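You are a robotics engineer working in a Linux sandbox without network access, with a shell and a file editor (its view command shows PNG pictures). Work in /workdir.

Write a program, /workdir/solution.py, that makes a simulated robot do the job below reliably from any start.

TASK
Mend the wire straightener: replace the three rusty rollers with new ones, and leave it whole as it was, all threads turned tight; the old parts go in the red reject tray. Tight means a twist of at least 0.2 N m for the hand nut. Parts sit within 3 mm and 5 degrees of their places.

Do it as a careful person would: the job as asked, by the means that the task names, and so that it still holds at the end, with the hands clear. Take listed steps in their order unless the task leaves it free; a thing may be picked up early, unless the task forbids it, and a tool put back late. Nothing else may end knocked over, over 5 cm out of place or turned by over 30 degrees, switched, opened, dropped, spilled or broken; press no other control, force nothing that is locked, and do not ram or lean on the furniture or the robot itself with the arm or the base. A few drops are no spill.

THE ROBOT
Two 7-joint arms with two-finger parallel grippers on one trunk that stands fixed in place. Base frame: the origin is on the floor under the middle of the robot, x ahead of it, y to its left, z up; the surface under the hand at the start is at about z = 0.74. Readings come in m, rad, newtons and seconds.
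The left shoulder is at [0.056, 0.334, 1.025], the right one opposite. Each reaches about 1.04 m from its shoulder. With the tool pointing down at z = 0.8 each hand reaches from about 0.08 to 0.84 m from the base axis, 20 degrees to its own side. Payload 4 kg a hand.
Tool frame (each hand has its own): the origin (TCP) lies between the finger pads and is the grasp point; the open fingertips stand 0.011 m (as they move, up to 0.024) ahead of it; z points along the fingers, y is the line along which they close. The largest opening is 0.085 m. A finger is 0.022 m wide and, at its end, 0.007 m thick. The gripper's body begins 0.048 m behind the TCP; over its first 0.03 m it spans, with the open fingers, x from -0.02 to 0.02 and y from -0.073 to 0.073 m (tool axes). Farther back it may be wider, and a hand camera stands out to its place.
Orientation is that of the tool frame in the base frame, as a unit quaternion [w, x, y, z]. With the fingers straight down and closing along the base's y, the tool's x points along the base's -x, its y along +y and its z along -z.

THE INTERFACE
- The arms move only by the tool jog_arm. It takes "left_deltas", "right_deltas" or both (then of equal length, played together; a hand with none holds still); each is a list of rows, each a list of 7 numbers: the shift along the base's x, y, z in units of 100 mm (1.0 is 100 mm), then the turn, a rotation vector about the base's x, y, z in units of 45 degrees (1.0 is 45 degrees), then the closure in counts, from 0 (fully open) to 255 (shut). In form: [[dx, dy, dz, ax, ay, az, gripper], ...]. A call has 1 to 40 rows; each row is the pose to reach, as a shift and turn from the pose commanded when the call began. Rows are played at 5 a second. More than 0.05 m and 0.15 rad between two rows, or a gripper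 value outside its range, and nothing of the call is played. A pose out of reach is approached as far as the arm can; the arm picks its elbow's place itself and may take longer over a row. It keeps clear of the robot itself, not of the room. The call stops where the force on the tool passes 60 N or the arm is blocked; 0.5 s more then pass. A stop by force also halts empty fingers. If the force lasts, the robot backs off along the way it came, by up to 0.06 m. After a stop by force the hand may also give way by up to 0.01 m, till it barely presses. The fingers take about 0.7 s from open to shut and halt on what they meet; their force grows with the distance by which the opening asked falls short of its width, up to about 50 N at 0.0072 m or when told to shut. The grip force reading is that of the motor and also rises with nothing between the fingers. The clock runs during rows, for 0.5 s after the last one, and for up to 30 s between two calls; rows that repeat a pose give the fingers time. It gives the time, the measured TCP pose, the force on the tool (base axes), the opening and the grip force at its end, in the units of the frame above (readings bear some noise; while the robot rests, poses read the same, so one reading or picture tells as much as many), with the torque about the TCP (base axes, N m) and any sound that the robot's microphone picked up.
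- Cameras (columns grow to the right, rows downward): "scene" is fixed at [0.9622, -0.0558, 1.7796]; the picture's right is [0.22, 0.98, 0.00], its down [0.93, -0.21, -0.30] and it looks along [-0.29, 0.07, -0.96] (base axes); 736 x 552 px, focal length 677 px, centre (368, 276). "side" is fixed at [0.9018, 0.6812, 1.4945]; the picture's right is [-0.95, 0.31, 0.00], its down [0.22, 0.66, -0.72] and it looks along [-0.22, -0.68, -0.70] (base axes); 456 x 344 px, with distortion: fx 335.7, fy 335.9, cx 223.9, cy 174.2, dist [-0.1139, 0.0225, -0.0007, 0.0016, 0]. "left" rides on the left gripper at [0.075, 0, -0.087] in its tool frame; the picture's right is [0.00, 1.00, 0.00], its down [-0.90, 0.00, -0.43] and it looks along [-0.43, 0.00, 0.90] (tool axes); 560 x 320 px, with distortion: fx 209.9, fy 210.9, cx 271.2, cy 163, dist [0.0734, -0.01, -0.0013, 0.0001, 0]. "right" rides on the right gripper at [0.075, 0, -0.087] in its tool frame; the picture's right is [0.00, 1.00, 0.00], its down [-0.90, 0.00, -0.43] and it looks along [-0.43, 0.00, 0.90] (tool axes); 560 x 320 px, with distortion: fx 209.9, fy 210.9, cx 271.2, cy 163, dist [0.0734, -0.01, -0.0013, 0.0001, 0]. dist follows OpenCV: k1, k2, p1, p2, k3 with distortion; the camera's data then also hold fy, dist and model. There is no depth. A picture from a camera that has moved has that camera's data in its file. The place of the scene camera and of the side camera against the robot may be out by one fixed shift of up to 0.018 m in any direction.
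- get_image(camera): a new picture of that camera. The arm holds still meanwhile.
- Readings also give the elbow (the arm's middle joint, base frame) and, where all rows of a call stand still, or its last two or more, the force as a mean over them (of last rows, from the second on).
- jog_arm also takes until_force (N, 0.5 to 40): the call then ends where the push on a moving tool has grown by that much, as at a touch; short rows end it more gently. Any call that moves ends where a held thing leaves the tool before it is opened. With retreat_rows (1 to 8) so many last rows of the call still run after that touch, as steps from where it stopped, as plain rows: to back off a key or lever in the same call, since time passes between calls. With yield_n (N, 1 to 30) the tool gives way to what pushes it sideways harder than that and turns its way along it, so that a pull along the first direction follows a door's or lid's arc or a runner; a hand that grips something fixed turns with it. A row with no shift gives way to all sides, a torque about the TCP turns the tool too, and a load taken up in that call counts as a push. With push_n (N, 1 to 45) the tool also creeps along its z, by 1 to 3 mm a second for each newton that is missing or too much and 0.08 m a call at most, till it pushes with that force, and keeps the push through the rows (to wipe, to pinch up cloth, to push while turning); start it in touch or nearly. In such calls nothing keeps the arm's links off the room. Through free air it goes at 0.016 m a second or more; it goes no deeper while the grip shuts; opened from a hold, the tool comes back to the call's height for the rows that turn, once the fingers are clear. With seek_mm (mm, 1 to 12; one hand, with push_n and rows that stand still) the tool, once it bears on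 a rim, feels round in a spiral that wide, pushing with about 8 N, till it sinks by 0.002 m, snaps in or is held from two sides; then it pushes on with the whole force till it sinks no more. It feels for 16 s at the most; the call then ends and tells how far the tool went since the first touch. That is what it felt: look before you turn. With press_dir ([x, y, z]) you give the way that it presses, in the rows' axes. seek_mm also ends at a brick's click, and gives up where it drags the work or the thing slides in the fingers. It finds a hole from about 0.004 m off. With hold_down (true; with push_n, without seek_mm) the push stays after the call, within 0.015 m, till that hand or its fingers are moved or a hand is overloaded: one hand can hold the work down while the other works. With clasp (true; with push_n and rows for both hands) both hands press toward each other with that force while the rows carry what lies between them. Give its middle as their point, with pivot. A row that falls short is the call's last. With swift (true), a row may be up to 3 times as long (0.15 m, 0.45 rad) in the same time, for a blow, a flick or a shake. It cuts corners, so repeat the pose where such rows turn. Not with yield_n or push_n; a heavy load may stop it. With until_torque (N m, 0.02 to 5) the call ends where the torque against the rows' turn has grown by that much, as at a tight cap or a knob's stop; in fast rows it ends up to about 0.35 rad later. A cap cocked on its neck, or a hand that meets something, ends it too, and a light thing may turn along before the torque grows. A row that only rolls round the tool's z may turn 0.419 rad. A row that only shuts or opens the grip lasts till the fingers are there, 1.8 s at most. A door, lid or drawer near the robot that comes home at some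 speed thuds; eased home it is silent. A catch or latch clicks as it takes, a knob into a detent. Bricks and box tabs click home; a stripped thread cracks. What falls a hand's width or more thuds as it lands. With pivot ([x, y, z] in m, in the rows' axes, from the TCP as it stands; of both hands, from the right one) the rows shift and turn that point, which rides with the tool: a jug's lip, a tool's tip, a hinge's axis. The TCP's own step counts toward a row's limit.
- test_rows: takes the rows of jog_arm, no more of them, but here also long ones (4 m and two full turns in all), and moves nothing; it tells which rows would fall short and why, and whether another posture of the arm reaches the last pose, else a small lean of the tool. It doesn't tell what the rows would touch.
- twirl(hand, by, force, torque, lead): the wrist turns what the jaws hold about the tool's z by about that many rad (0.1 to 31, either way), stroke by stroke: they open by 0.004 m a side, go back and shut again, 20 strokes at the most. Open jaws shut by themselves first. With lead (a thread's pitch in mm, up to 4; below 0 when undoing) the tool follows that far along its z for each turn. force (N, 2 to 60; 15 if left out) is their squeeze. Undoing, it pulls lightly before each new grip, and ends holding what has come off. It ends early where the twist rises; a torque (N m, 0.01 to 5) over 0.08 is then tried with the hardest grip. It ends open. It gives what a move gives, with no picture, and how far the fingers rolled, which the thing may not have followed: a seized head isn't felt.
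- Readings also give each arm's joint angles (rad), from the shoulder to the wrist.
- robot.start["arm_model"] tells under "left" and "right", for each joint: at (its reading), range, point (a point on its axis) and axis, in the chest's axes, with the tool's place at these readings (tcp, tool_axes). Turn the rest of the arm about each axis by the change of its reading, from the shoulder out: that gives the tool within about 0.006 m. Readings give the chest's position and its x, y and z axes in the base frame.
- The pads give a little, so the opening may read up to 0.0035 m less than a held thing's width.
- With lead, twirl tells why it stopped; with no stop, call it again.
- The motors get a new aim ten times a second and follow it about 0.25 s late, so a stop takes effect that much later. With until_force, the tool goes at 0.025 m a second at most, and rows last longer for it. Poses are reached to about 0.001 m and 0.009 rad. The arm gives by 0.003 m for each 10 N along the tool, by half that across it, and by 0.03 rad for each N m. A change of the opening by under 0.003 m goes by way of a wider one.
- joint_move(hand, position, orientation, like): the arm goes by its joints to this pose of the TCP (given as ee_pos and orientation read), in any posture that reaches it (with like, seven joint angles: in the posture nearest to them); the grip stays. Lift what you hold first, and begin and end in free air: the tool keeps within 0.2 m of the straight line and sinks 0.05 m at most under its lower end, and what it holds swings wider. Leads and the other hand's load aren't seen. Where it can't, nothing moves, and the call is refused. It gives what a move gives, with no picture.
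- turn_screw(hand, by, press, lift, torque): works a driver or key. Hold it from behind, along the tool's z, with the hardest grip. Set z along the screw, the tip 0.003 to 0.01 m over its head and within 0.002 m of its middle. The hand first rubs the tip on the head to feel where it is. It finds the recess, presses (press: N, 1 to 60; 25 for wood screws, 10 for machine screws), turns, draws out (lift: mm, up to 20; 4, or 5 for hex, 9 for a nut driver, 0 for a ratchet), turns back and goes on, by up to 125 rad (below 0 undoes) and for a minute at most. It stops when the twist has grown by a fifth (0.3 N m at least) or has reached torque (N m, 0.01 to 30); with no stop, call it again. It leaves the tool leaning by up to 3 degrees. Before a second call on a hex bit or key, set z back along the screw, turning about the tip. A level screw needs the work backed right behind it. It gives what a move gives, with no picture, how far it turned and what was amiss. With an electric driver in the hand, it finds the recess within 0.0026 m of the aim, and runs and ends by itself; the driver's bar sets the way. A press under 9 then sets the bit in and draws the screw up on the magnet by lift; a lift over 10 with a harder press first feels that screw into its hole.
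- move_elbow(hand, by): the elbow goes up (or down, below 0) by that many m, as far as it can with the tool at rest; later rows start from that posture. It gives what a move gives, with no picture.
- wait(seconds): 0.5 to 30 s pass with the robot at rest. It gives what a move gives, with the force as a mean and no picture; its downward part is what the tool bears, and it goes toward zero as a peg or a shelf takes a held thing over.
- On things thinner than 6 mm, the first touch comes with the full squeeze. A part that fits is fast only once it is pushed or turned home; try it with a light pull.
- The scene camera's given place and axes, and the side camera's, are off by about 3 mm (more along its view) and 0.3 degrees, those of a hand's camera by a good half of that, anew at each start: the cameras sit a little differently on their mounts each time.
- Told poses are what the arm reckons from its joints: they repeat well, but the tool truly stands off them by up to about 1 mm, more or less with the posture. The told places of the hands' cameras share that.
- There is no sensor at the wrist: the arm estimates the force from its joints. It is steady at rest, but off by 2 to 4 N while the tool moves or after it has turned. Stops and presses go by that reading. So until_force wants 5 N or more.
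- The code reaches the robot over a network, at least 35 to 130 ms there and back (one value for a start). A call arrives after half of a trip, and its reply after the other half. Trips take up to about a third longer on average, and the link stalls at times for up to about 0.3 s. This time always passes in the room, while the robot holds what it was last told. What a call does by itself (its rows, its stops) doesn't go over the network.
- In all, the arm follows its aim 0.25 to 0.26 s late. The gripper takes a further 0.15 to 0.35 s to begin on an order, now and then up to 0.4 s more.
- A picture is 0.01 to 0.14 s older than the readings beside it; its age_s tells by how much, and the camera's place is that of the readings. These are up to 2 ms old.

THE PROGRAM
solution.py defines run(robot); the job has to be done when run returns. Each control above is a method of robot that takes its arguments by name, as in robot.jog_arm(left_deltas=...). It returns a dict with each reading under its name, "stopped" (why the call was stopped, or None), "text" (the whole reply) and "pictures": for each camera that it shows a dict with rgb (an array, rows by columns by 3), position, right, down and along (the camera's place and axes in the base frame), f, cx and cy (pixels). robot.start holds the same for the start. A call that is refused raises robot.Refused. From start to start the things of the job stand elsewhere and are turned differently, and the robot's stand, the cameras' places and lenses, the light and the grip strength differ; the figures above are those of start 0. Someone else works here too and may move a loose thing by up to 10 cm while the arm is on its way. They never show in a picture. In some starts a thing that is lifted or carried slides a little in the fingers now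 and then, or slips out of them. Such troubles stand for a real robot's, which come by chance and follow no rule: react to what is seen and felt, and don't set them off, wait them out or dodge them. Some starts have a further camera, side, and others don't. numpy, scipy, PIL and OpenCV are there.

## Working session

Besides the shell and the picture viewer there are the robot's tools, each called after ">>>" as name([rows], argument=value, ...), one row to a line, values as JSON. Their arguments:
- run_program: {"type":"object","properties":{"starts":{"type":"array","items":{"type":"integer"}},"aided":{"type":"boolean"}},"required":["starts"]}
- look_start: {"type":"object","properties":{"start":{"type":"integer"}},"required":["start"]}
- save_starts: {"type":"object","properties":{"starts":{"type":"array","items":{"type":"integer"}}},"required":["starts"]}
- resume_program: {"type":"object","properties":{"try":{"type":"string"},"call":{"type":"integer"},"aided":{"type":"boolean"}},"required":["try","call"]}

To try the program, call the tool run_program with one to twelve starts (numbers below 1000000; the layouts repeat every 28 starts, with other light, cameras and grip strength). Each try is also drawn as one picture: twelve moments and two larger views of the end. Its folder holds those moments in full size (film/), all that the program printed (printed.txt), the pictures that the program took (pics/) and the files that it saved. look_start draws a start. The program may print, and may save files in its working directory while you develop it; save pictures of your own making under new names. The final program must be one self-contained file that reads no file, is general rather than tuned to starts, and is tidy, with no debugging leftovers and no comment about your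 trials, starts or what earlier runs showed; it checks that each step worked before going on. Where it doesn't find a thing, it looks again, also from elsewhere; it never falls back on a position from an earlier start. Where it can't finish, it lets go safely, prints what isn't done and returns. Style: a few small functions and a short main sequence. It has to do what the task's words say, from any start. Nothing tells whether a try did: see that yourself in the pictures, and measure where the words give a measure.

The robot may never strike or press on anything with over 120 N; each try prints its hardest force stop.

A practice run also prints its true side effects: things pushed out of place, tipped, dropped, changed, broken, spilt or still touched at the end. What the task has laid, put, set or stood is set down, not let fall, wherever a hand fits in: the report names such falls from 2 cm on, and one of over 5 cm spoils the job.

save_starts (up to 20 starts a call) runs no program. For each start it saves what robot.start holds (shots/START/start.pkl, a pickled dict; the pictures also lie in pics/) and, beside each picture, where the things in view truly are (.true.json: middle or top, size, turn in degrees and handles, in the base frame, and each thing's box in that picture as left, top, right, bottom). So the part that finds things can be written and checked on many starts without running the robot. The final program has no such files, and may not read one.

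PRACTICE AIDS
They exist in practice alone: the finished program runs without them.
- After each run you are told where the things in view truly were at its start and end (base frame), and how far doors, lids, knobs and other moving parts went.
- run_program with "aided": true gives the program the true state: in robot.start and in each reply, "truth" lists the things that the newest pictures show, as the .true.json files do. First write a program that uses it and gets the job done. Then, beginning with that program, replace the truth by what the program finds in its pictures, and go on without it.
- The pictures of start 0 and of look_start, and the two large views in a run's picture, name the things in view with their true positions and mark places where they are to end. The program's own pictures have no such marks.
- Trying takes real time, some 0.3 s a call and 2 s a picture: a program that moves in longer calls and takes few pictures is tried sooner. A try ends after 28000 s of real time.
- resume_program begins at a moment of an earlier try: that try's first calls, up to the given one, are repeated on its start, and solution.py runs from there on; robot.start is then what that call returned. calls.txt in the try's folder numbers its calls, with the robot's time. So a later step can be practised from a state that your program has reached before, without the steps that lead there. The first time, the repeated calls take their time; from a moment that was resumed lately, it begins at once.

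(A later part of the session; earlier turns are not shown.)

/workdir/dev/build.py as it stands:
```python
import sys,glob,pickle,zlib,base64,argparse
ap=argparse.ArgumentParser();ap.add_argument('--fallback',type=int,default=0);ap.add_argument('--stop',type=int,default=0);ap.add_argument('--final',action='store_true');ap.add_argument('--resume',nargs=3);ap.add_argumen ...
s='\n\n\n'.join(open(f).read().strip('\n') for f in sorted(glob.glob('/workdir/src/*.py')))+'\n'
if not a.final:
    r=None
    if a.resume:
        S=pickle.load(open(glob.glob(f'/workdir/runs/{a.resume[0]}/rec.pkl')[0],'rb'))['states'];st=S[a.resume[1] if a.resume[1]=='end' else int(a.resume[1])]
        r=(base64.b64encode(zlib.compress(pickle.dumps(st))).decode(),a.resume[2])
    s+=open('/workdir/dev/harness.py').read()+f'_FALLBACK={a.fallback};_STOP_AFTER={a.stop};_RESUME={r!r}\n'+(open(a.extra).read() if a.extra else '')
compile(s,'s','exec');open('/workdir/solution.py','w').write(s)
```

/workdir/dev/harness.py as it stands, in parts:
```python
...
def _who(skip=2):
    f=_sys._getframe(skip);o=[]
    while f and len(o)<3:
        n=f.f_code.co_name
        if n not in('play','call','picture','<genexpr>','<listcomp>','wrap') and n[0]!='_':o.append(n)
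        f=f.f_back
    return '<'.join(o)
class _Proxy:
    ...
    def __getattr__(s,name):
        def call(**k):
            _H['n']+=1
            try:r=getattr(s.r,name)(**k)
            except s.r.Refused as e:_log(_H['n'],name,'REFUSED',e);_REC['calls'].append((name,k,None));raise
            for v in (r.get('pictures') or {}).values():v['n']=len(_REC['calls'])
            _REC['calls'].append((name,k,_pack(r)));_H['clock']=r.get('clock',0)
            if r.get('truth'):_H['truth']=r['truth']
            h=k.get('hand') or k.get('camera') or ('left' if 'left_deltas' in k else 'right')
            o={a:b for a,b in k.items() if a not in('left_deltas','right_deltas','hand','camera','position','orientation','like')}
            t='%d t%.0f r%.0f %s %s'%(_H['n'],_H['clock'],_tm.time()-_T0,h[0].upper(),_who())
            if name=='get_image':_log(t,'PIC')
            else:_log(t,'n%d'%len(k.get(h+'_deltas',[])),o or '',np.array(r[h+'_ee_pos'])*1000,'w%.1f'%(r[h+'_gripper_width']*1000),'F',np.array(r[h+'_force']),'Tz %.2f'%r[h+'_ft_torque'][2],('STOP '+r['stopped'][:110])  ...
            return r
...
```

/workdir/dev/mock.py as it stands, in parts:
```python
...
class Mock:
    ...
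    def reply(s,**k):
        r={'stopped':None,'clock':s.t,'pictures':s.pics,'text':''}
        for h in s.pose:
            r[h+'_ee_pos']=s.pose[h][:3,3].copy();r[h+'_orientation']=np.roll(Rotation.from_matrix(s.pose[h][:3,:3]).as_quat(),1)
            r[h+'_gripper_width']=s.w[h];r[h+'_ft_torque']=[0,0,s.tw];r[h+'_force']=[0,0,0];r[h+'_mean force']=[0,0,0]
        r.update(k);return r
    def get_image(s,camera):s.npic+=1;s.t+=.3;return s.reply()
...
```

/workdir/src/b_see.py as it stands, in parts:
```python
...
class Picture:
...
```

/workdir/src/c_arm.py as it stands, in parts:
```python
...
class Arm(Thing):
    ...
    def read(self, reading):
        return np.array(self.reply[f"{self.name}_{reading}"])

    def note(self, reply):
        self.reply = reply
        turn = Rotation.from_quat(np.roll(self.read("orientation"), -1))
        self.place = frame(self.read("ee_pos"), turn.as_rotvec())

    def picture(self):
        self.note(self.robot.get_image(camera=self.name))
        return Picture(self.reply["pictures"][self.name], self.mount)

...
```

>>> run_program(starts=[1,8,9,27], aided=true)

```text
start 1: the program crashed; ended at 15 s after 8 calls; force stops 0; side effects: none; picture: runs/006_start1/film.png
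truly, at the start (base frame, m): straightener body middle [0.626, -0.046, 0.775], turned 117.0 degrees; grooved roller middle [0.651, -0.138, 0.773], turned 117.0 degrees; grooved roller middle [0.591, -0.412, 0.749], turned 178.0 degrees; grooved roller middle [0.688, -0.256, 0.754], turned -55.0 degrees; grooved roller middle [0.643, -0.037, 0.773], turned 117.0 degrees; grooved roller middle [0.594, -0.028, 0.773], turned 117.0 degrees; grooved roller middle [0.615, 0.018, 0.773], turned 117.0 degrees; grooved roller middle [0.824, -0.413, 0.749], turned -169.0 degrees; long keeper bar middle [0.608, -0.055, 0.788], turned 117.0 degrees; short keeper bar middle [0.643, -0.037, 0.788], turned 117.0 degrees; roller guard middle [0.626, -0.046, 0.809], turned 117.0 degrees; hand nut middle [0.692, -0.175, 0.808], turned 117.0 degrees; hand nut middle [0.559, 0.083, 0.808], turned 117.0 degrees; rusty roller middle [0.672, -0.092, 0.773], turned 117.0 degrees; rusty roller middle [0.622, -0.083, 0.773], turned 117.0 degrees; rusty roller middle [0.565, 0.027, 0.773], turned 117.0 degrees
truly, at the end (base frame, m): straightener body middle [0.626, -0.046, 0.775], turned 117.0 degrees; grooved roller middle [0.651, -0.138, 0.773], turned 117.0 degrees; grooved roller middle [0.591, -0.412, 0.749], turned 178.0 degrees; grooved roller middle [0.688, -0.256, 0.754], turned -55.0 degrees; grooved roller middle [0.643, -0.037, 0.773], turned 117.0 degrees; grooved roller middle [0.594, -0.028, 0.773], turned 117.0 degrees; grooved roller middle [0.615, 0.018, 0.773], turned 117.0 degrees; grooved roller middle [0.824, -0.413, 0.749], turned -169.0 degrees; long keeper bar middle [0.608, -0.055, 0.788], turned 117.0 degrees; short keeper bar middle [0.643, -0.037, 0.788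], turned 117.0 degrees; roller guard middle [0.626, -0.046, 0.809], turned 117.0 degrees; hand nut middle [0.692, -0.175, 0.808], turned 117.0 degrees; hand nut middle [0.559, 0.083, 0.808], turned 117.0 degrees; rusty roller middle [0.672, -0.092, 0.773], turned 117.0 degrees; rusty roller middle [0.622, -0.083, 0.773], turned 117.0 degrees; rusty roller middle [0.565, 0.027, 0.773], turned 117.0 degrees
ion.from_quat(np.roll(self.read("orientation"), -1))
                                      ~~~~~~~~~^^^^^^^^^^^^^^^
  File "solution.py", line 395, in read
    return np.array(self.reply[f"{self.name}_{reading}"])
                    ~~~~~~~~~~^^^^^^^^^^^^^^^^^^^^^^^^^^
KeyError: 'left_orientation'

Traceback (most recent call last):
  File "solution.py", line 1209, in run
    _REC['states']['end']=dict(_state(_H['job']),bare=_H['job'].bare);_save();_log('END real %.0f'%(_tm.time()-_T0))
                               ~~~~~~^^^^^^^^^^^
  File "solution.py", line 1164, in _state
    arms=[(a.aim.copy(),a.opening,float(a.read('gripper_width'))) for a in job.arms],n=_H['n'])
                                        ~~~~~~^^^^^^^^^^^^^^^^^
  File "solution.py", line 395, in read
    return np.array(self.reply[f"{self.name}_{reading}"])
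                    ~~~~~~~~~~^^^^^^^^^^^^^^^^^^^^^^^^^^
KeyError: 'left_gripper_width'

start 8: the program crashed; ended at 15 s after 8 calls; force stops 0; side effects: none; picture: runs/006_start8/film.png
truly, at the start (base frame, m): straightener body middle [0.617, -0.085, 0.775], turned 93.0 degrees; grooved roller middle [0.602, -0.179, 0.773], turned 93.0 degrees; grooved roller middle [0.815, -0.14, 0.749], turned -104.0 degrees; grooved roller middle [0.719, -0.118, 0.749], turned 76.0 degrees; grooved roller middle [0.637, -0.083, 0.773], turned 93.0 degrees; grooved roller middle [0.595, -0.055, 0.773], turned 93.0 degrees; grooved roller middle [0.633, -0.022, 0.773], turned 93.0 degrees; grooved roller middle [0.843, -0.23, 0.749], turned -8.0 degrees; long keeper bar middle [0.597, -0.086, 0.788], turned 93.0 degrees; short keeper bar middle [0.637, -0.083, 0.788], turned 93.0 degrees; roller guard middle [0.617, -0.085, 0.809], turned 93.0 degrees; hand nut middle [0.625, -0.229, 0.808], turned 93.0 degrees; hand nut middle [0.609, 0.06, 0.808], turned 93.0 degrees; rusty roller middle [0.64, -0.145, 0.773], turned 93.0 degrees; rusty roller middle [0.599, -0.117, 0.773], turned 93.0 degrees; rusty roller middle [0.592, 0.007, 0.773], turned 93.0 degrees
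truly, at the end (base frame, m): straightener body middle [0.617, -0.085, 0.775], turned 93.0 degrees; grooved roller middle [0.602, -0.179, 0.773], turned 93.0 degrees; grooved roller middle [0.815, -0.14, 0.749], turned -104.0 degrees; grooved roller middle [0.719, -0.118, 0.749], turned 76.0 degrees; grooved roller middle [0.637, -0.083, 0.773], turned 93.0 degrees; grooved roller middle [0.595, -0.055, 0.773], turned 93.0 degrees; grooved roller middle [0.633, -0.022, 0.773], turned 93.0 degrees; grooved roller middle [0.843, -0.23, 0.749], turned -8.0 degrees; long keeper bar middle [0.597, -0.086, 0.788], turned 93.0 degrees; short keeper bar middle [0.637, -0.083, 0.788], turned 93.0 degrees; roller guard middle [0.617, -0.085, 0.809], turned 93.0 degrees; hand nut middle [0.625, -0.229, 0.808], turned 93.0 degrees; hand nut middle [0.609, 0.06, 0.808], turned 93.0 degrees; rusty roller middle [0.64, -0.145, 0.773], turned 93.0 degrees; rusty roller middle [0.599, -0.117, 0.773], turned 93.0 degrees; rusty roller middle [0.592, 0.007, 0.773], turned 93.0 degrees
ion.from_quat(np.roll(self.read("orientation"), -1))
                                      ~~~~~~~~~^^^^^^^^^^^^^^^
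  File "solution.py", line 395, in read
    return np.array(self.reply[f"{self.name}_{reading}"])
                    ~~~~~~~~~~^^^^^^^^^^^^^^^^^^^^^^^^^^
KeyError: 'left_orientation'

Traceback (most recent call last):
  File "solution.py", line 1209, in run
    _REC['states']['end']=dict(_state(_H['job']),bare=_H['job'].bare);_save();_log('END real %.0f'%(_tm.time()-_T0))
                               ~~~~~~^^^^^^^^^^^
  File "solution.py", line 1164, in _state
    arms=[(a.aim.copy(),a.opening,float(a.read('gripper_width'))) for a in job.arms],n=_H['n'])
                                        ~~~~~~^^^^^^^^^^^^^^^^^
  File "solution.py", line 395, in read
    return np.array(self.reply[f"{self.name}_{reading}"])
                    ~~~~~~~~~~^^^^^^^^^^^^^^^^^^^^^^^^^^
KeyError: 'left_gripper_width'

start 9: the program crashed; ended at 14 s after 8 calls; force stops 0; side effects: none; picture: runs/006_start9/film.png
truly, at the start (base frame, m): straightener body middle [0.654, -0.067, 0.775], turned 160.0 degrees; grooved roller middle [0.734, -0.117, 0.773], turned 160.0 degrees; grooved roller middle [0.615, -0.264, 0.749], turned 157.0 degrees; grooved roller middle [0.505, -0.231, 0.749], turned -154.0 degrees; grooved roller middle [0.66, -0.048, 0.773], turned 160.0 degrees; grooved roller middle [0.618, -0.075, 0.773], turned 160.0 degrees; grooved roller middle [0.602, -0.027, 0.773], turned 160.0 degrees; grooved roller middle [0.752, -0.254, 0.749], turned 174.0 degrees; long keeper bar middle [0.647, -0.086, 0.788], turned 160.0 degrees; short keeper bar middle [0.66, -0.048, 0.788], turned 160.0 degrees; roller guard middle [0.654, -0.067, 0.809], turned 160.0 degrees; hand nut middle [0.79, -0.116, 0.808], turned 160.0 degrees; hand nut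 middle [0.517, -0.018, 0.808], turned 160.0 degrees; rusty roller middle [0.719, -0.069, 0.773], turned 160.0 degrees; rusty roller middle [0.676, -0.096, 0.773], turned 160.0 degrees; rusty roller middle [0.559, -0.055, 0.773], turned 160.0 degrees
truly, at the end (base frame, m): straightener body middle [0.654, -0.067, 0.775], turned 160.0 degrees; grooved roller middle [0.734, -0.117, 0.773], turned 160.0 degrees; grooved roller middle [0.615, -0.264, 0.749], turned 157.0 degrees; grooved roller middle [0.505, -0.231, 0.749], turned -154.0 degrees; grooved roller middle [0.66, -0.048, 0.773], turned 160.0 degrees; grooved roller middle [0.618, -0.075, 0.773], turned 160.0 degrees; grooved roller middle [0.602, -0.027, 0.773], turned 160.0 degrees; grooved roller middle [0.752, -0.254, 0.749], turned 174.0 degrees; long keeper bar middle [0.647, -0.086, 0.788], turned 160.0 degrees; short keeper bar middle [0.66, -0.048, 0.788], turned 160.0 degrees; roller guard middle [0.654, -0.067, 0.809], turned 160.0 degrees; hand nut middle [0.79, -0.116, 0.808], turned 160.0 degrees; hand nut middle [0.517, -0.018, 0.808], turned 160.0 degrees; rusty roller middle [0.719, -0.069, 0.773], turned 160.0 degrees; rusty roller middle [0.676, -0.096, 0.773], turned 160.0 degrees; rusty roller middle [0.559, -0.055, 0.773], turned 160.0 degrees
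ion.from_quat(np.roll(self.read("orientation"), -1))
                                      ~~~~~~~~~^^^^^^^^^^^^^^^
  File "solution.py", line 395, in read
    return np.array(self.reply[f"{self.name}_{reading}"])
                    ~~~~~~~~~~^^^^^^^^^^^^^^^^^^^^^^^^^^
KeyError: 'left_orientation'

Traceback (most recent call last):
  File "solution.py", line 1209, in run
    _REC['states']['end']=dict(_state(_H['job']),bare=_H['job'].bare);_save();_log('END real %.0f'%(_tm.time()-_T0))
                               ~~~~~~^^^^^^^^^^^
  File "solution.py", line 1164, in _state
    arms=[(a.aim.copy(),a.opening,float(a.read('gripper_width'))) for a in job.arms],n=_H['n'])
                                        ~~~~~~^^^^^^^^^^^^^^^^^
  File "solution.py", line 395, in read
    return np.array(self.reply[f"{self.name}_{reading}"])
                    ~~~~~~~~~~^^^^^^^^^^^^^^^^^^^^^^^^^^
KeyError: 'left_gripper_width'

start 27: the program crashed; ended at 19 s after 8 calls; force stops 0; side effects: none; picture: runs/006_start27/film.png
truly, at the start (base frame, m): straightener body middle [0.604, 0.111, 0.775], turned -81.0 degrees; grooved roller middle [0.608, 0.206, 0.773], turned -81.0 degrees; grooved roller middle [0.814, 0.286, 0.749], turned 14.0 degrees; grooved roller middle [0.722, 0.162, 0.749], turned 103.0 degrees; grooved roller middle [0.584, 0.108, 0.773], turned -81.0 degrees; grooved roller middle [0.628, 0.084, 0.773], turned -81.0 degrees; grooved roller middle [0.594, 0.047, 0.773], turned -81.0 degrees; grooved roller middle [0.652, 0.38, 0.759], turned -12.0 degrees; long keeper bar middle [0.623, 0.114, 0.788], turned -81.0 degrees; short keeper bar middle [0.584, 0.108, 0.788], turned -81.0 degrees; roller guard middle [0.604,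 0.111, 0.809], turned -81.0 degrees; hand nut middle [0.58, 0.254, 0.808], turned -81.0 degrees; hand nut middle [0.627, -0.032, 0.808], turned -81.0 degrees; rusty roller middle [0.574, 0.169, 0.773], turned -81.0 degrees; rusty roller middle [0.618, 0.145, 0.773], turned -81.0 degrees; rusty roller middle [0.638, 0.023, 0.773], turned -81.0 degrees
truly, at the end (base frame, m): straightener body middle [0.604, 0.111, 0.775], turned -81.0 degrees; grooved roller middle [0.608, 0.206, 0.773], turned -81.0 degrees; grooved roller middle [0.814, 0.286, 0.749], turned 14.0 degrees; grooved roller middle [0.722, 0.162, 0.749], turned 103.0 degrees; grooved roller middle [0.584, 0.108, 0.773], turned -81.0 degrees; grooved roller middle [0.628, 0.084, 0.773], turned -81.0 degrees; grooved roller middle [0.594, 0.047, 0.773], turned -81.0 degrees; grooved roller middle [0.652, 0.38, 0.759], turned -12.0 degrees; long keeper bar middle [0.623, 0.114, 0.788], turned -81.0 degrees; short keeper bar middle [0.584, 0.108, 0.788], turned -81.0 degrees; roller guard middle [0.604, 0.111, 0.809], turned -81.0 degrees; hand nut middle [0.58, 0.254, 0.808], turned -81.0 degrees; hand nut middle [0.627, -0.032, 0.808], turned -81.0 degrees; rusty roller middle [0.574, 0.169, 0.773], turned -81.0 degrees; rusty roller middle [0.618, 0.145, 0.773], turned -81.0 degrees; rusty roller middle [0.638, 0.023, 0.773], turned -81.0 degrees
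ion.from_quat(np.roll(self.read("orientation"), -1))
                                      ~~~~~~~~~^^^^^^^^^^^^^^^
  File "solution.py", line 395, in read
    return np.array(self.reply[f"{self.name}_{reading}"])
                    ~~~~~~~~~~^^^^^^^^^^^^^^^^^^^^^^^^^^
KeyError: 'left_orientation'

Traceback (most recent call last):
  File "solution.py", line 1209, in run
    _REC['states']['end']=dict(_state(_H['job']),bare=_H['job'].bare);_save();_log('END real %.0f'%(_tm.time()-_T0))
                               ~~~~~~^^^^^^^^^^^
  File "solution.py", line 1164, in _state
    arms=[(a.aim.copy(),a.opening,float(a.read('gripper_width'))) for a in job.arms],n=_H['n'])
                                        ~~~~~~^^^^^^^^^^^^^^^^^
  File "solution.py", line 395, in read
    return np.array(self.reply[f"{self.name}_{reading}"])
                    ~~~~~~~~~~^^^^^^^^^^^^^^^^^^^^^^^^^^
KeyError: 'left_gripper_width'
```

```bash
cd /workdir; python3 - <<'EOF'
p='src/c_arm.py';s=open(p).read()
s=s.replace('''        self.note(self.robot.get_image(camera=self.name))
        return Picture(self.reply["pictures"][self.name], self.mount)''','''        return Picture(self.robot.get_image(camera=self.name)["pictures"][self.name], self.mount)''')
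open(p,'w').write(s)
EOF
python3 dev/build.py --fallback 1 --stop -1
```

```text
(no output)
```

>>> run_program(starts=[1], aided=true)

```text
start 1: the program ran to its end; ended at 45 s after 22 calls; force stops 0; side effects: none; picture: runs/007_start1/film.png
truly, at the start (base frame, m): straightener body middle [0.626, -0.046, 0.775], turned 117.0 degrees; grooved roller middle [0.651, -0.138, 0.773], turned 117.0 degrees; grooved roller middle [0.591, -0.412, 0.749], turned 178.0 degrees; grooved roller middle [0.688, -0.256, 0.754], turned -55.0 degrees; grooved roller middle [0.643, -0.037, 0.773], turned 117.0 degrees; grooved roller middle [0.594, -0.028, 0.773], turned 117.0 degrees; grooved roller middle [0.615, 0.018, 0.773], turned 117.0 degrees; grooved roller middle [0.824, -0.413, 0.749], turned -169.0 degrees; long keeper bar middle [0.608, -0.055, 0.788], turned 117.0 degrees; short keeper bar middle [0.643, -0.037, 0.788], turned 117.0 degrees; roller guard middle [0.626, -0.046, 0.809], turned 117.0 degrees; hand nut middle [0.692, -0.175, 0.808], turned 117.0 degrees; hand nut middle [0.559, 0.083, 0.808], turned 117.0 degrees; rusty roller middle [0.672, -0.092, 0.773], turned 117.0 degrees; rusty roller middle [0.622, -0.083, 0.773], turned 117.0 degrees; rusty roller middle [0.565, 0.027, 0.773], turned 117.0 degrees
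truly, at the end (base frame, m): straightener body middle [0.626, -0.046, 0.775], turned 117.0 degrees; grooved roller middle [0.651, -0.138, 0.773], turned 117.0 degrees; grooved roller middle [0.591, -0.412, 0.749], turned 178.0 degrees; grooved roller middle [0.688, -0.256, 0.754], turned -55.0 degrees; grooved roller middle [0.643, -0.037, 0.773], turned 117.0 degrees; grooved roller middle [0.594, -0.028, 0.773], turned 117.0 degrees; grooved roller middle [0.615, 0.018, 0.773], turned 117.0 degrees; grooved roller middle [0.824, -0.413, 0.749], turned -169.0 degrees; long keeper bar middle [0.608, -0.055, 0.788], turned 117.0 degrees; short keeper bar middle [0.643, -0.037, 0.788], turned 117.0 degrees; roller guard middle [0.626, -0.046, 0.809], turned 117.0 degrees; hand nut middle [0.692, -0.175, 0.808], turned 117.0 degrees; hand nut middle [0.559, 0.083, 0.808], turned 117.0 degrees; rusty roller middle [0.672, -0.092, 0.773], turned 117.0 degrees; rusty roller middle [0.622, -0.083, 0.773], turned 117.0 degrees; rusty roller middle [0.565, 0.027, 0.773], turned 117.0 degrees
```

```bash
cd /workdir; cut -c1-210 runs/007_start1/log.txt
```

```text
1 t1 r1 L rise<unfold<run n3  [ 503.6  204.4 1120. ] w85.1 F [ 0.5  0.  -1.1] Tz -0.05 
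2 t2 r2 R rise<unfold<run n2  [ 492.7 -229.7 1120.6] w85.1 F [-1.3 -1.1 -0.5] Tz 0.05 
3 t7 r6 L unfold<run<run n0  [ 550.   500.1 1100.3] w85.1 F [-0.3 -1.3 -2.4] Tz 0.22 
4 t11 r11 R unfold<run<run n0  [ 550.4 -500.5 1099.9] w85.1 F [-2.1  1.2  0. ] Tz -0.17 
5 t0 r12 S scene_picture<find<survey PIC
    align#0 spot<spot<find body q0.61 moved [-8.6 -3.   0.3] [ 0.  -0.1  0.2] err [-21.8  31.4   0.8   0.1   0.1   0. ] cpu 0.4
    align#1 spot<spot<find body q0.45 moved [3.5 2.6 0.2] [ 0.1 -0.   0.1] err [-19.1  27.    0.7   0.1   0.1   0. ] cpu 0.4
    align#2 spot<spot<find body q0.52 moved [ 3.4 -3.4 -0.2] [-0.1  0.   0.2] err [-8.5  4.4  0.3  0.2  0.1  0. ] cpu 0.4
    align#3 spot<spot<find body q0.81 moved [-4.   3.   0.1] [-0.  -0.   0.3] err [-7.9  4.   0.6  0.2  0.   0. ] cpu 0.4
    align#4 spot<spot<find body q0.48 moved [ 2.4 -2.6  0.4] [-0.   0.   0.4] err [ -0.1 -10.4   0.9   0.4   0.    0. ] cpu 0.4
    align#5 spot<spot<find body q0.82 moved [13.9  3.   0.2] [-0.   0.   0.3] err [-7.9  4.   0.7  0.2  0.   0. ] cpu 0.4
    spot body True [618.1 -42.  740.2] err [-7.9  4.   0.7  0.2  0.   0. ]
6 t0 r17 S scene_picture<find<survey PIC
    spot sheet True [430.  -36.7 740. ] err None
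7 t0 r19 S scene_picture<survey<run PIC
8 t0 r20 L survey<run<run PIC
9 t0 r20 R survey<run<run PIC
10 t19 r23 L travel<calibrate<survey n17  [617.5 -41.9 890.1] w85.1 F [-0.8 -0.3 -1.2] Tz 0.02 
11 t0 r24 L calibrate<survey<run PIC
12 t23 r27 L travel<calibrate<survey n16  [618.6 -42.4 890.1] w85.1 F [-1.7 -1.2  0.7] Tz 0.10 
13 t0 r28 L calibrate<survey<run PIC
14 t27 r31 L travel<calibrate<survey n16  [618.2 -42.1 890.6] w85.1 F [-0.9 -3.   0.1] Tz 0.08 
15 t0 r32 L calibrate<survey<run PIC
    align#6 calibrate<survey<run body q0.58 moved [-6.1 -5.2 -0. ] [-0.   0.   0.3] err [-0.5  0.9  0.7  0.6  0.   0. ] cpu 1.2
    align#7 calibrate<survey<run body q0.70 moved [-0.3 -0.1  0.2] [-0.1  0.  -0.1] err [-0.3  0.7  0.9  0.5  0.1  0. ] cpu 1.2 [-0.3  0.2  1.4  2.6  3.1  1.5]
16 t33 r39 L travel<travel<calibrate n16  [ 549.5  500.2 1099.8] w85.1 F [ 0.5 -1.9 -0.7] Tz 0.22 
17 t37 r42 R travel<calibrate<survey n16  [626.  -45.  890.2] w85.1 F [-0.4 -2.2 -0.5] Tz 0.08 
18 t0 r43 R calibrate<survey<run PIC
19 t41 r46 R travel<calibrate<survey n16  [626.1 -44.9 889.8] w85.1 F [-0.9 -0.5  0. ] Tz 0.07 
20 t0 r47 R calibrate<survey<run PIC
21 t45 r50 R travel<calibrate<survey n16  [625.7 -44.9 890.4] w85.1 F [-1.9 -0.1  1. ] Tz -0.02 
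22 t0 r51 R calibrate<survey<run PIC
    align#8 calibrate<survey<run body q0.49 moved [ 1.1 -0.3  0. ] [ 0.  -0.   0.1] err [-0.5  1.8  0.9  0.6  0.1  0. ] cpu 1.2
    align#9 calibrate<survey<run body q0.76 moved [-2.2  1.1  0.3] [ 0.1 -0.1 -0. ] err [-0.3 -0.7  1.2  0.6  0.1  0. ] cpu 1.2 [-1.7  2.8  4.1  2.2  1.7  1.1]
    align#10 survey<run<run body q0.81 moved [0. 0. 0.] [ 0. -0. -0.] err [-0.3 -0.7  1.2  0.6  0.1  0. ] cpu 0.4 [-2.9  7.7  0.5 -0.5  1.1 -5.2]
    spot sheet True [439.9 -44.7 740. ] err None
    spot tray True [631.1 245.6 740. ] err None
    spot board True [ 652.9 -310.1  740. ] err None
    spot roller True [ 592.4 -410.7  740. ] err [1.4 1.3 0.  0.  0.  0. ]
    spot roller True [ 687.7 -254.1  740. ] err [-0.3  1.9 -5.   0.   0.  15. ]
    spot roller True [ 825.  -412.1  740. ] err [1.  0.9 0.  0.  0.  0. ]
END real 56
```

```bash
cd /workdir; sed -i "s/_H\['clock'\]=r.get('clock',0)/_H['clock']=r.get('clock',_H['clock'])/; s/if n not in('play',/if n not in('run','persist','play',/" dev/harness.py; python3 dev/build.py --fallback 1
```

```text
(no output)
```

>>> run_program(starts=[1,8,9,27], aided=true)

```text
start 1: the program ran to its end; ended at 563 s after 266 calls; force stops 0; side effects: straight roller is still touched; picture: runs/008_start1/film.png
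truly, at the start (base frame, m): straightener body middle [0.626, -0.046, 0.775], turned 117.0 degrees; grooved roller middle [0.651, -0.138, 0.773], turned 117.0 degrees; grooved roller middle [0.591, -0.412, 0.749], turned 178.0 degrees; grooved roller middle [0.688, -0.256, 0.754], turned -55.0 degrees; grooved roller middle [0.643, -0.037, 0.773], turned 117.0 degrees; grooved roller middle [0.594, -0.028, 0.773], turned 117.0 degrees; grooved roller middle [0.615, 0.018, 0.773], turned 117.0 degrees; grooved roller middle [0.824, -0.413, 0.749], turned -169.0 degrees; long keeper bar middle [0.608, -0.055, 0.788], turned 117.0 degrees; short keeper bar middle [0.643, -0.037, 0.788], turned 117.0 degrees; roller guard middle [0.626, -0.046, 0.809], turned 117.0 degrees; hand nut middle [0.692, -0.175, 0.808], turned 117.0 degrees; hand nut middle [0.559, 0.083, 0.808], turned 117.0 degrees; rusty roller middle [0.672, -0.092, 0.773], turned 117.0 degrees; rusty roller middle [0.622, -0.083, 0.773], turned 117.0 degrees; rusty roller middle [0.565, 0.027, 0.773], turned 117.0 degrees
truly, at the end (base frame, m): straightener body middle [0.626, -0.046, 0.775], turned 117.0 degrees; grooved roller middle [0.651, -0.138, 0.773], turned 117.0 degrees; grooved roller middle [0.622, -0.083, 0.773], turned -116.0 degrees; grooved roller middle [0.565, 0.027, 0.773], turned -162.0 degrees; grooved roller middle [0.643, -0.037, 0.773], turned 117.0 degrees; grooved roller middle [0.594, -0.028, 0.773], turned 118.0 degrees; grooved roller middle [0.615, 0.018, 0.773], turned 117.0 degrees; grooved roller middle [0.823, -0.414, 0.804], turned -169.0 degrees; long keeper bar middle [0.441, 0.449, 0.746], turned 117.0 degrees; short keeper bar middle [0.71, 0.539, 0.746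], turned 164.0 degrees; roller guard middle [0.744, 0.418, 0.754], turned 163.0 degrees; hand nut middle [0.56, -0.18, 0.748], turned -2.0 degrees; hand nut middle [0.441, 0.27, 0.748], turned 63.0 degrees; rusty roller middle [0.688, 0.249, 0.753], turned -171.0 degrees; rusty roller middle [0.632, 0.244, 0.753], turned 81.0 degrees; rusty roller middle [0.572, 0.25, 0.753], turned 140.0 degrees
Stopped: no room to put the roller. Not done: swap_rollers, put_together, go_home

start 8: the program ran to its end; ended at 915 s after 417 calls; force stops 0; side effects: none; picture: runs/008_start8/film.png
truly, at the start (base frame, m): straightener body middle [0.617, -0.085, 0.775], turned 93.0 degrees; grooved roller middle [0.602, -0.179, 0.773], turned 93.0 degrees; grooved roller middle [0.815, -0.14, 0.749], turned -104.0 degrees; grooved roller middle [0.719, -0.118, 0.749], turned 76.0 degrees; grooved roller middle [0.637, -0.083, 0.773], turned 93.0 degrees; grooved roller middle [0.595, -0.055, 0.773], turned 93.0 degrees; grooved roller middle [0.633, -0.022, 0.773], turned 93.0 degrees; grooved roller middle [0.843, -0.23, 0.749], turned -8.0 degrees; long keeper bar middle [0.597, -0.086, 0.788], turned 93.0 degrees; short keeper bar middle [0.637, -0.083, 0.788], turned 93.0 degrees; roller guard middle [0.617, -0.085, 0.809], turned 93.0 degrees; hand nut middle [0.625, -0.229, 0.808], turned 93.0 degrees; hand nut middle [0.609, 0.06, 0.808], turned 93.0 degrees; rusty roller middle [0.64, -0.145, 0.773], turned 93.0 degrees; rusty roller middle [0.599, -0.117, 0.773], turned 93.0 degrees; rusty roller middle [0.592, 0.007, 0.773], turned 93.0 degrees
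truly, at the end (base frame, m): straightener body middle [0.617, -0.085, 0.775], turned 93.0 degrees; grooved roller middle [0.602, -0.179, 0.773], turned 93.0 degrees; grooved roller middle [0.592, 0.007, 0.773], turned -5.0 degrees; grooved roller middle [0.599, -0.116, 0.773], turned 94.0 degrees; grooved roller middle [0.637, -0.083, 0.773], turned 91.0 degrees; grooved roller middle [0.595, -0.055, 0.773], turned 93.0 degrees; grooved roller middle [0.633, -0.022, 0.773], turned 93.0 degrees; grooved roller middle [0.64, -0.145, 0.773], turned -9.0 degrees; long keeper bar middle [0.597, -0.086, 0.788], turned 93.0 degrees; short keeper bar middle [0.637, -0.083, 0.788], turned 93.0 degrees; roller guard middle [0.617, -0.086, 0.809], turned 94.0 degrees; hand nut middle [0.625, -0.229, 0.808], turned -44.0 degrees; hand nut middle [0.608, 0.06, 0.808], turned -31.0 degrees; rusty roller middle [0.783, 0.18, 0.753], turned 58.0 degrees; rusty roller middle [0.734, 0.199, 0.753], turned 80.0 degrees; rusty roller middle [0.667, 0.199, 0.753], turned 129.0 degrees
The rollers are replaced and the straightener is whole and tight.

start 9: the program ran to its end; ended at 471 s after 200 calls; force stops 0; side effects: none; picture: runs/008_start9/film.png
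truly, at the start (base frame, m): straightener body middle [0.654, -0.067, 0.775], turned 160.0 degrees; grooved roller middle [0.734, -0.117, 0.773], turned 160.0 degrees; grooved roller middle [0.615, -0.264, 0.749], turned 157.0 degrees; grooved roller middle [0.505, -0.231, 0.749], turned -154.0 degrees; grooved roller middle [0.66, -0.048, 0.773], turned 160.0 degrees; grooved roller middle [0.618, -0.075, 0.773], turned 160.0 degrees; grooved roller middle [0.602, -0.027, 0.773], turned 160.0 degrees; grooved roller middle [0.752, -0.254, 0.749], turned 174.0 degrees; long keeper bar middle [0.647, -0.086, 0.788], turned 160.0 degrees; short keeper bar middle [0.66, -0.048, 0.788], turned 160.0 degrees; roller guard middle [0.654, -0.067, 0.809], turned 160.0 degrees; hand nut middle [0.79, -0.116, 0.808], turned 160.0 degrees; hand nut middle [0.517, -0.018, 0.808], turned 160.0 degrees; rusty roller middle [0.719, -0.069, 0.773], turned 160.0 degrees; rusty roller middle [0.676, -0.096, 0.773], turned 160.0 degrees; rusty roller middle [0.559, -0.055, 0.773], turned 160.0 degrees
truly, at the end (base frame, m): straightener body middle [0.654, -0.067, 0.775], turned 160.0 degrees; grooved roller middle [0.735, -0.117, 0.773], turned 160.0 degrees; grooved roller middle [0.615, -0.264, 0.749], turned 157.0 degrees; grooved roller middle [0.505, -0.231, 0.749], turned -154.0 degrees; grooved roller middle [0.66, -0.048, 0.773], turned 160.0 degrees; grooved roller middle [0.618, -0.075, 0.773], turned 160.0 degrees; grooved roller middle [0.602, -0.027, 0.773], turned 160.0 degrees; grooved roller middle [0.752, -0.254, 0.749], turned 174.0 degrees; long keeper bar middle [0.41, -0.57, 0.746], turned 160.0 degrees; short keeper bar middle [0.65, -0.66, 0.746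], turned 160.0 degrees; roller guard middle [0.56, -0.51, 0.754], turned 160.0 degrees; hand nut middle [0.739, 0.03, 0.748], turned 179.0 degrees; hand nut middle [0.591, -0.18, 0.748], turned -143.0 degrees; rusty roller middle [0.719, -0.069, 0.773], turned 160.0 degrees; rusty roller middle [0.676, -0.096, 0.773], turned 160.0 degrees; rusty roller middle [0.559, -0.055, 0.773], turned 160.0 degrees
Stopped: cannot tell which three rollers are rusty. Not done: swap_rollers, put_together, go_home

start 27: the program ran to its end; ended at 378 s after 160 calls; force stops 0; side effects: straight rusty is still touched; picture: runs/008_start27/film.png
truly, at the start (base frame, m): straightener body middle [0.604, 0.111, 0.775], turned -81.0 degrees; grooved roller middle [0.608, 0.206, 0.773], turned -81.0 degrees; grooved roller middle [0.814, 0.286, 0.749], turned 14.0 degrees; grooved roller middle [0.722, 0.162, 0.749], turned 103.0 degrees; grooved roller middle [0.584, 0.108, 0.773], turned -81.0 degrees; grooved roller middle [0.628, 0.084, 0.773], turned -81.0 degrees; grooved roller middle [0.594, 0.047, 0.773], turned -81.0 degrees; grooved roller middle [0.652, 0.38, 0.759], turned -12.0 degrees; long keeper bar middle [0.623, 0.114, 0.788], turned -81.0 degrees; short keeper bar middle [0.584, 0.108, 0.788], turned -81.0 degrees; roller guard middle [0.604, 0.111, 0.809], turned -81.0 degrees; hand nut middle [0.58, 0.254, 0.808], turned -81.0 degrees; hand nut middle [0.627, -0.032, 0.808], turned -81.0 degrees; rusty roller middle [0.574, 0.169, 0.773], turned -81.0 degrees; rusty roller middle [0.618, 0.145, 0.773], turned -81.0 degrees; rusty roller middle [0.638, 0.023, 0.773], turned -81.0 degrees
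truly, at the end (base frame, m): straightener body middle [0.604, 0.111, 0.775], turned -81.0 degrees; grooved roller middle [0.608, 0.207, 0.773], turned -80.0 degrees; grooved roller middle [0.814, 0.286, 0.749], turned 14.0 degrees; grooved roller middle [0.722, 0.162, 0.749], turned 103.0 degrees; grooved roller middle [0.584, 0.108, 0.773], turned -81.0 degrees; grooved roller middle [0.628, 0.083, 0.773], turned -81.0 degrees; grooved roller middle [0.594, 0.047, 0.773], turned -81.0 degrees; grooved roller middle [0.652, 0.38, 0.759], turned -12.0 degrees; long keeper bar middle [0.441, 0.389, 0.746], turned -81.0 degrees; short keeper bar middle [0.531, 0.509, 0.746], turned -81.0 degrees; roller guard middle [0.38, 0.0, 0.754], turned -81.0 degrees; hand nut middle [0.472, 0.209, 0.748], turned -174.0 degrees; hand nut middle [0.5, -0.03, 0.748], turned -163.0 degrees; rusty roller middle [0.574, 0.169, 0.773], turned -81.0 degrees; rusty roller middle [0.619, 0.144, 0.829], turned -81.0 degrees; rusty roller middle [0.638, 0.023, 0.773], turned -81.0 degrees
Stopped: no room to put the rusty roller. Not done: swap_rollers, put_together, go_home
```

```bash
cd /workdir; tail -qn1 runs/008_*/log.txt; grep -c FALLBACK runs/008_*/log.txt; grep -c OK /tmp/mockall.txt; grep -v OK /tmp/mockall.txt; cat > dev/al.sh <<'EOF'
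# compact align lines: al.sh logfile
grep -E 'align#|STEP|FALLB|spot|SOUND' "$1" | sed -E 's/<[a-z_]+<[a-z_]+//; s/ +/ /g; s/ cpu [0-9.]+//; s/\[ /[/g; s/ \]/]/g; s/-0\. /0 /g; s/\. / /g; s/\.\]/]/g; s/align//; s/moved //'
EOF
bash dev/al.sh runs/008_start8/log.txt | tail -n +19
```

```text
END real 1257
END real 939
END real 2277
END real 1377
runs/008_start1/log.txt:0
runs/008_start27/log.txt:1
runs/008_start8/log.txt:1
runs/008_start9/log.txt:0
28
 spot roller True [718.9 -116.6 740] err [-0.1 1.4 0 0 0 0]
== STEP unscrew nut 16 call 22
 #11 look body q0.68 [0.6 0.8 -0.4] [0.3 0 -0] err [-0.9 1.1 0.1 0.3 0.3 0]
 #12 set_down nut q0.82 [-0.7 0.5 0.1] [-0.1 0.9 0] err [-0.8 0.5 -0.7 0 0.8 0]
== STEP unscrew nut 17 call 62
 #13 look body q0.72 [-1.4 -0.1 0.8] [0.1 0 0] err [-0.8 -0.3 1.3 0.4 0.1 0]
 #14 set_down nut q0.83 [-2 -0.4 0.1] [0.1 -0.5 0] err [-1.6 -0.5 1.6 0 0.2 0]
== STEP lay_aside guard 15 call 103
 #15 look body q0.74 [0.3 -0.9 0.6] [0 0.2 0] err [-0.1 0.2 1.1 0.4 0.2 0]
 #16 set_down guard q0.55 [-2.4 0 0.4] [0 0.1 -0] err [-0.1 -2.2 1.9 0.5 0.3 0]
== STEP lay_aside long bar 13 call 117
 #17 look body q0.84 [0.2 0 0.7] [0 0.2 0] err [-0.1 0.4 1.2 0.4 0.2 0]
 #18 set_down long bar q0.88 [0.4 0 1] [0 -0.4 0] err [-0.8 0.2 1.5 0.5 0.3 0]
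== STEP lay_aside short bar 14 call 131
 #19 look body q0.80 [-0.1 0.1 0.3] [0 0.3 0] err [-0.3 0.4 0.8 0.5 0.3 0]
 #20 set_down short bar q0.92 [0.4 0.2 1] [0 0.1 -0] err [-0.4 0.2 2 0.4 0.4 0]
 #21 look body q0.79 [-0.1 0.1 0.3] [-0.1 0.2 -0.1] err [-0.4 0.2 0.8 0.3 0.2 0]
== STEP reject rusty roller 7 call 146
 #22 look body q0.70 [0.4 0.8 0.3] [0.2 0 0.3] err [-1.1 0.5 0.8 0.6 0.2 0]
 #23 set_down rusty roller q0.66 [0.4 -0.8 -0.2] [0.2 -0.9 0] err [-0.9 -0.5 0 0 0.8 0]
 #24 look tray q0.57 [-9.4 0.9 -4.2] [0 -0.2 0] err None
== STEP reject rusty roller 9 call 161
 #25 look body q0.70 [-0.1 0.2 -0.6] [0.2 0 -0.2] err [-1.3 0.3 -0.1 0.4 0.2 0]
 #26 set_down rusty roller q0.64 [0 -0.6 0.9] [0.1 -0.7 -0] err [-1.2 0.3 0.1 0 0.6 0]
 #27 look tray q0.59 [-1 0.3 -3.5] [0.3 0 -0.3] err None
== STEP reject rusty roller 10 call 175
 #28 look body q0.73 [-0.2 0 0.4] [0.1 0 0.2] err [-1.3 0.2 0.9 0.6 0.1 0]
 #29 set_down rusty roller q0.66 [0.3 -1 -0.8] [0.2 -0.5 -0] err [-1.1 -0.8 -0.1 0 0.5 1]
 #30 look tray q0.53 [0.4 -1 -2.8] [0 0.1 0.5] err None
== STEP refit roller 20 call 189
 #31 look roller q0.80 [-1.4 0.2 -1.1] [0 0 0] err [-1.1 0.4 -1.1 0 0 0]
 #32 slide_on roller q0.63 [-0.1 0.3 0.1] [0 -1 -0] err [-1.8 -0.2 -1.4 0 0.8 0]
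 #33 look body q0.68 [0.6 -1.3 0.3] [-0.1 0.3 -0] err [-0.2 1.1 0.8 0.6 0.3 0]
 #34 look body q0.69 [-0.2 0.3 0.4] [-0.1 0.3 -0] err [-0.5 0.8 0.9 0.5 0.3 0]
 #35 sits_right roller q0.78 [-0.6 1 -2.3] [0.5 0.4 -0] err [-1.5 -0.9 -1.8 0 0.8 0]
== STEP refit roller 18 call 207
 #36 look roller q0.82 [0.1 -1 -1.6] [0 0 0] err [-1.7 0.7 -1.6 0 0 0]
 #37 slide_on roller q0.70 [-0.3 0.3 0.9] [-0.1 1.9 0] err [0.3 -0.6 -0.6 0 2 0]
 #38 look body q0.74 [-1.3 -0.8 -0.4] [0 0 -0.1] err [0.4 -0.6 0.1 0.5 0 0]
 #39 look body q0.75 [0.4 0.7 -0] [-0.1 0 -0.2] err [-0.3 -0.2 0.5 0.3 0.1 0]
 #40 sits_right roller q0.80 [0.2 -0.2 -0.6] [-0.7 -0.7 -0] err [-0.4 -0.4 -0.7 0 1.1 0]
== STEP refit roller 19 call 222
 #41 look roller q0.80 [-0.5 -0.7 -1.8] [0 0 0] err [-1.3 0.5 -1.8 0 0 0]
 #42 slide_on roller q0.66 [-0.5 0.6 1.5] [-0.1 1.1 -0] err [-0.2 0.2 -0.5 0 1.3 0]
 #43 look body q0.71 [1.5 0.2 -0.4] [-0.2 -0.1 0] err [-0.6 1.2 0.1 0.3 0.2 0]
 #44 look body q0.71 [-0.1 -0.1 0.2] [-0.1 0.1 0] err [-0.5 1.2 0.7 0.3 0.1 0]
 #45 sits_right roller q0.82 [0 0.4 -2.4] [0.1 0.2 0] err [-1.3 0.5 -2.1 0 0.2 0]
== STEP refit long bar 13 call 239
 #46 look long bar q0.83 [0.6 -0.1 1.4] [0 0 0] err [0.1 0.6 1.4 0.5 0 0]
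 #47 slide_on long bar q0.86 [0.3 0.2 -0.4] [0 -0.3 0.1] err [-1 -0.4 0.5 0.5 0.3 0]
 #48 look body q0.80 [-0.9 -0.1 0.1] [0 0 0] err [-0.3 0.4 0.6 0.3 0 0]
 #49 look body q0.81 [0.1 -0.2 0.4] [0.1 0.2 0.1] err [0 0.5 0.9 0.4 0.2 0]
 #50 sits_right long bar q0.81 [0.1 -0.2 1.2] [0 0.7 0.1] err [0.3 0.5 1.7 0.5 0.9 0]
== STEP refit short bar 14 call 256
 #51 look short bar q0.72 [-0.4 -1.1 1] [0 0 -0] err [0.1 0.7 1 0.4 0 0]
 #52 slide_on short bar q0.85 [0.2 0 -0.2] [0 -0.7 -0] err [0.3 0.4 1.2 0.5 0.9 0]
 #53 look body q0.78 [0.9 0.9 -0.3] [0.2 -0.2 0.1] err [-0.8 1.2 0.2 0.5 0.3 0]
 #54 look body q0.81 [0.1 -0.6 0.1] [0.4 -0.3 -0.1] err [-0.1 1.2 0.6 0.4 0.5 0]
 #55 sits_right short bar q0.80 [0.1 -0.2 1] [0 0.1 0.1] err [0.2 0.4 1 0.5 0.5 0]
== STEP refit guard 15 call 272
 #56 look guard q0.50 [3 -0.3 1.6] [0 0.1 0.1] err [0.1 1.1 2.1 0.6 0.1 0]
 #57 slide_on guard q0.64 [0 -0.1 -0.6] [0.2 1.6 -0.2] err [0.1 1.2 0.5 0.2 1.4 0]
 #58 look body q0.82 [-0.7 0.1 0.5] [0.1 0.2 0] err [-0.3 0.8 1 0.4 0.2 0]
 #59 look body q0.74 [-0.2 -0.3 0.2] [0.1 0.3 0.1] err [0 0.7 0.7 0.5 0.3 0]
 #60 sits_right guard q0.64 [1.2 -2.8 -9.6] [-2.2 1.2 0.2] err [2.2 3.4 -8.9 -0.3 2.6 0]
 FALLBACK
== STEP screw_on nut 16 call 289
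 #61 look nut q0.80 [0.2 0.2 0.1] [0 0 -0] err [-0.8 0.2 0.1 0 0 0]
 #62 slide_on nut q0.81 [-0.6 0.4 0.1] [-0.1 0.8 -0] err [-0.6 -0.1 -0.3 0 1 1]
 #63 look body q0.69 [1.2 0.9 -0.8] [0.3 -0.1 -0.1] err [-0.9 1.6 -0.3 0.4 0.3 0]
 #64 look body q0.77 [-0.1 -0.9 1] [0.1 -0.2 0.1] err [-0.1 1.5 1.5 0.4 0.2 0]
 #65 sits_right nut q0.86 [-0.5 0.2 0.6] [-0.1 -0.8 -0] err [0.4 0 1 0 1 0]
== STEP screw_on nut 17 call 352
 #66 look nut q0.83 [-1.4 -0.5 0.1] [0 0 -0] err [-1.4 -0.4 0.1 0 0 0]
 #67 slide_on nut q0.80 [-0.5 -0.7 -0.1] [0.1 0.1 0] err [-1.7 0.4 -0.7 0 0.5 0]
 #68 look body q0.71 [-1.7 1.3 -0.1] [0.1 0 0.2] err [-1.3 -0.2 0.4 0.6 0.1 0]
 #69 look body q0.71 [-0.4 -0.7 0.5] [0.1 0.2 -0] err [-0.6 -0.4 1 0.5 0.2 0]
 #70 sits_right nut q0.86 [0.4 0 -0.2] [-0.1 -0.4 -0] err [-0.5 -0.3 -0.1 0 0.2 0]
```

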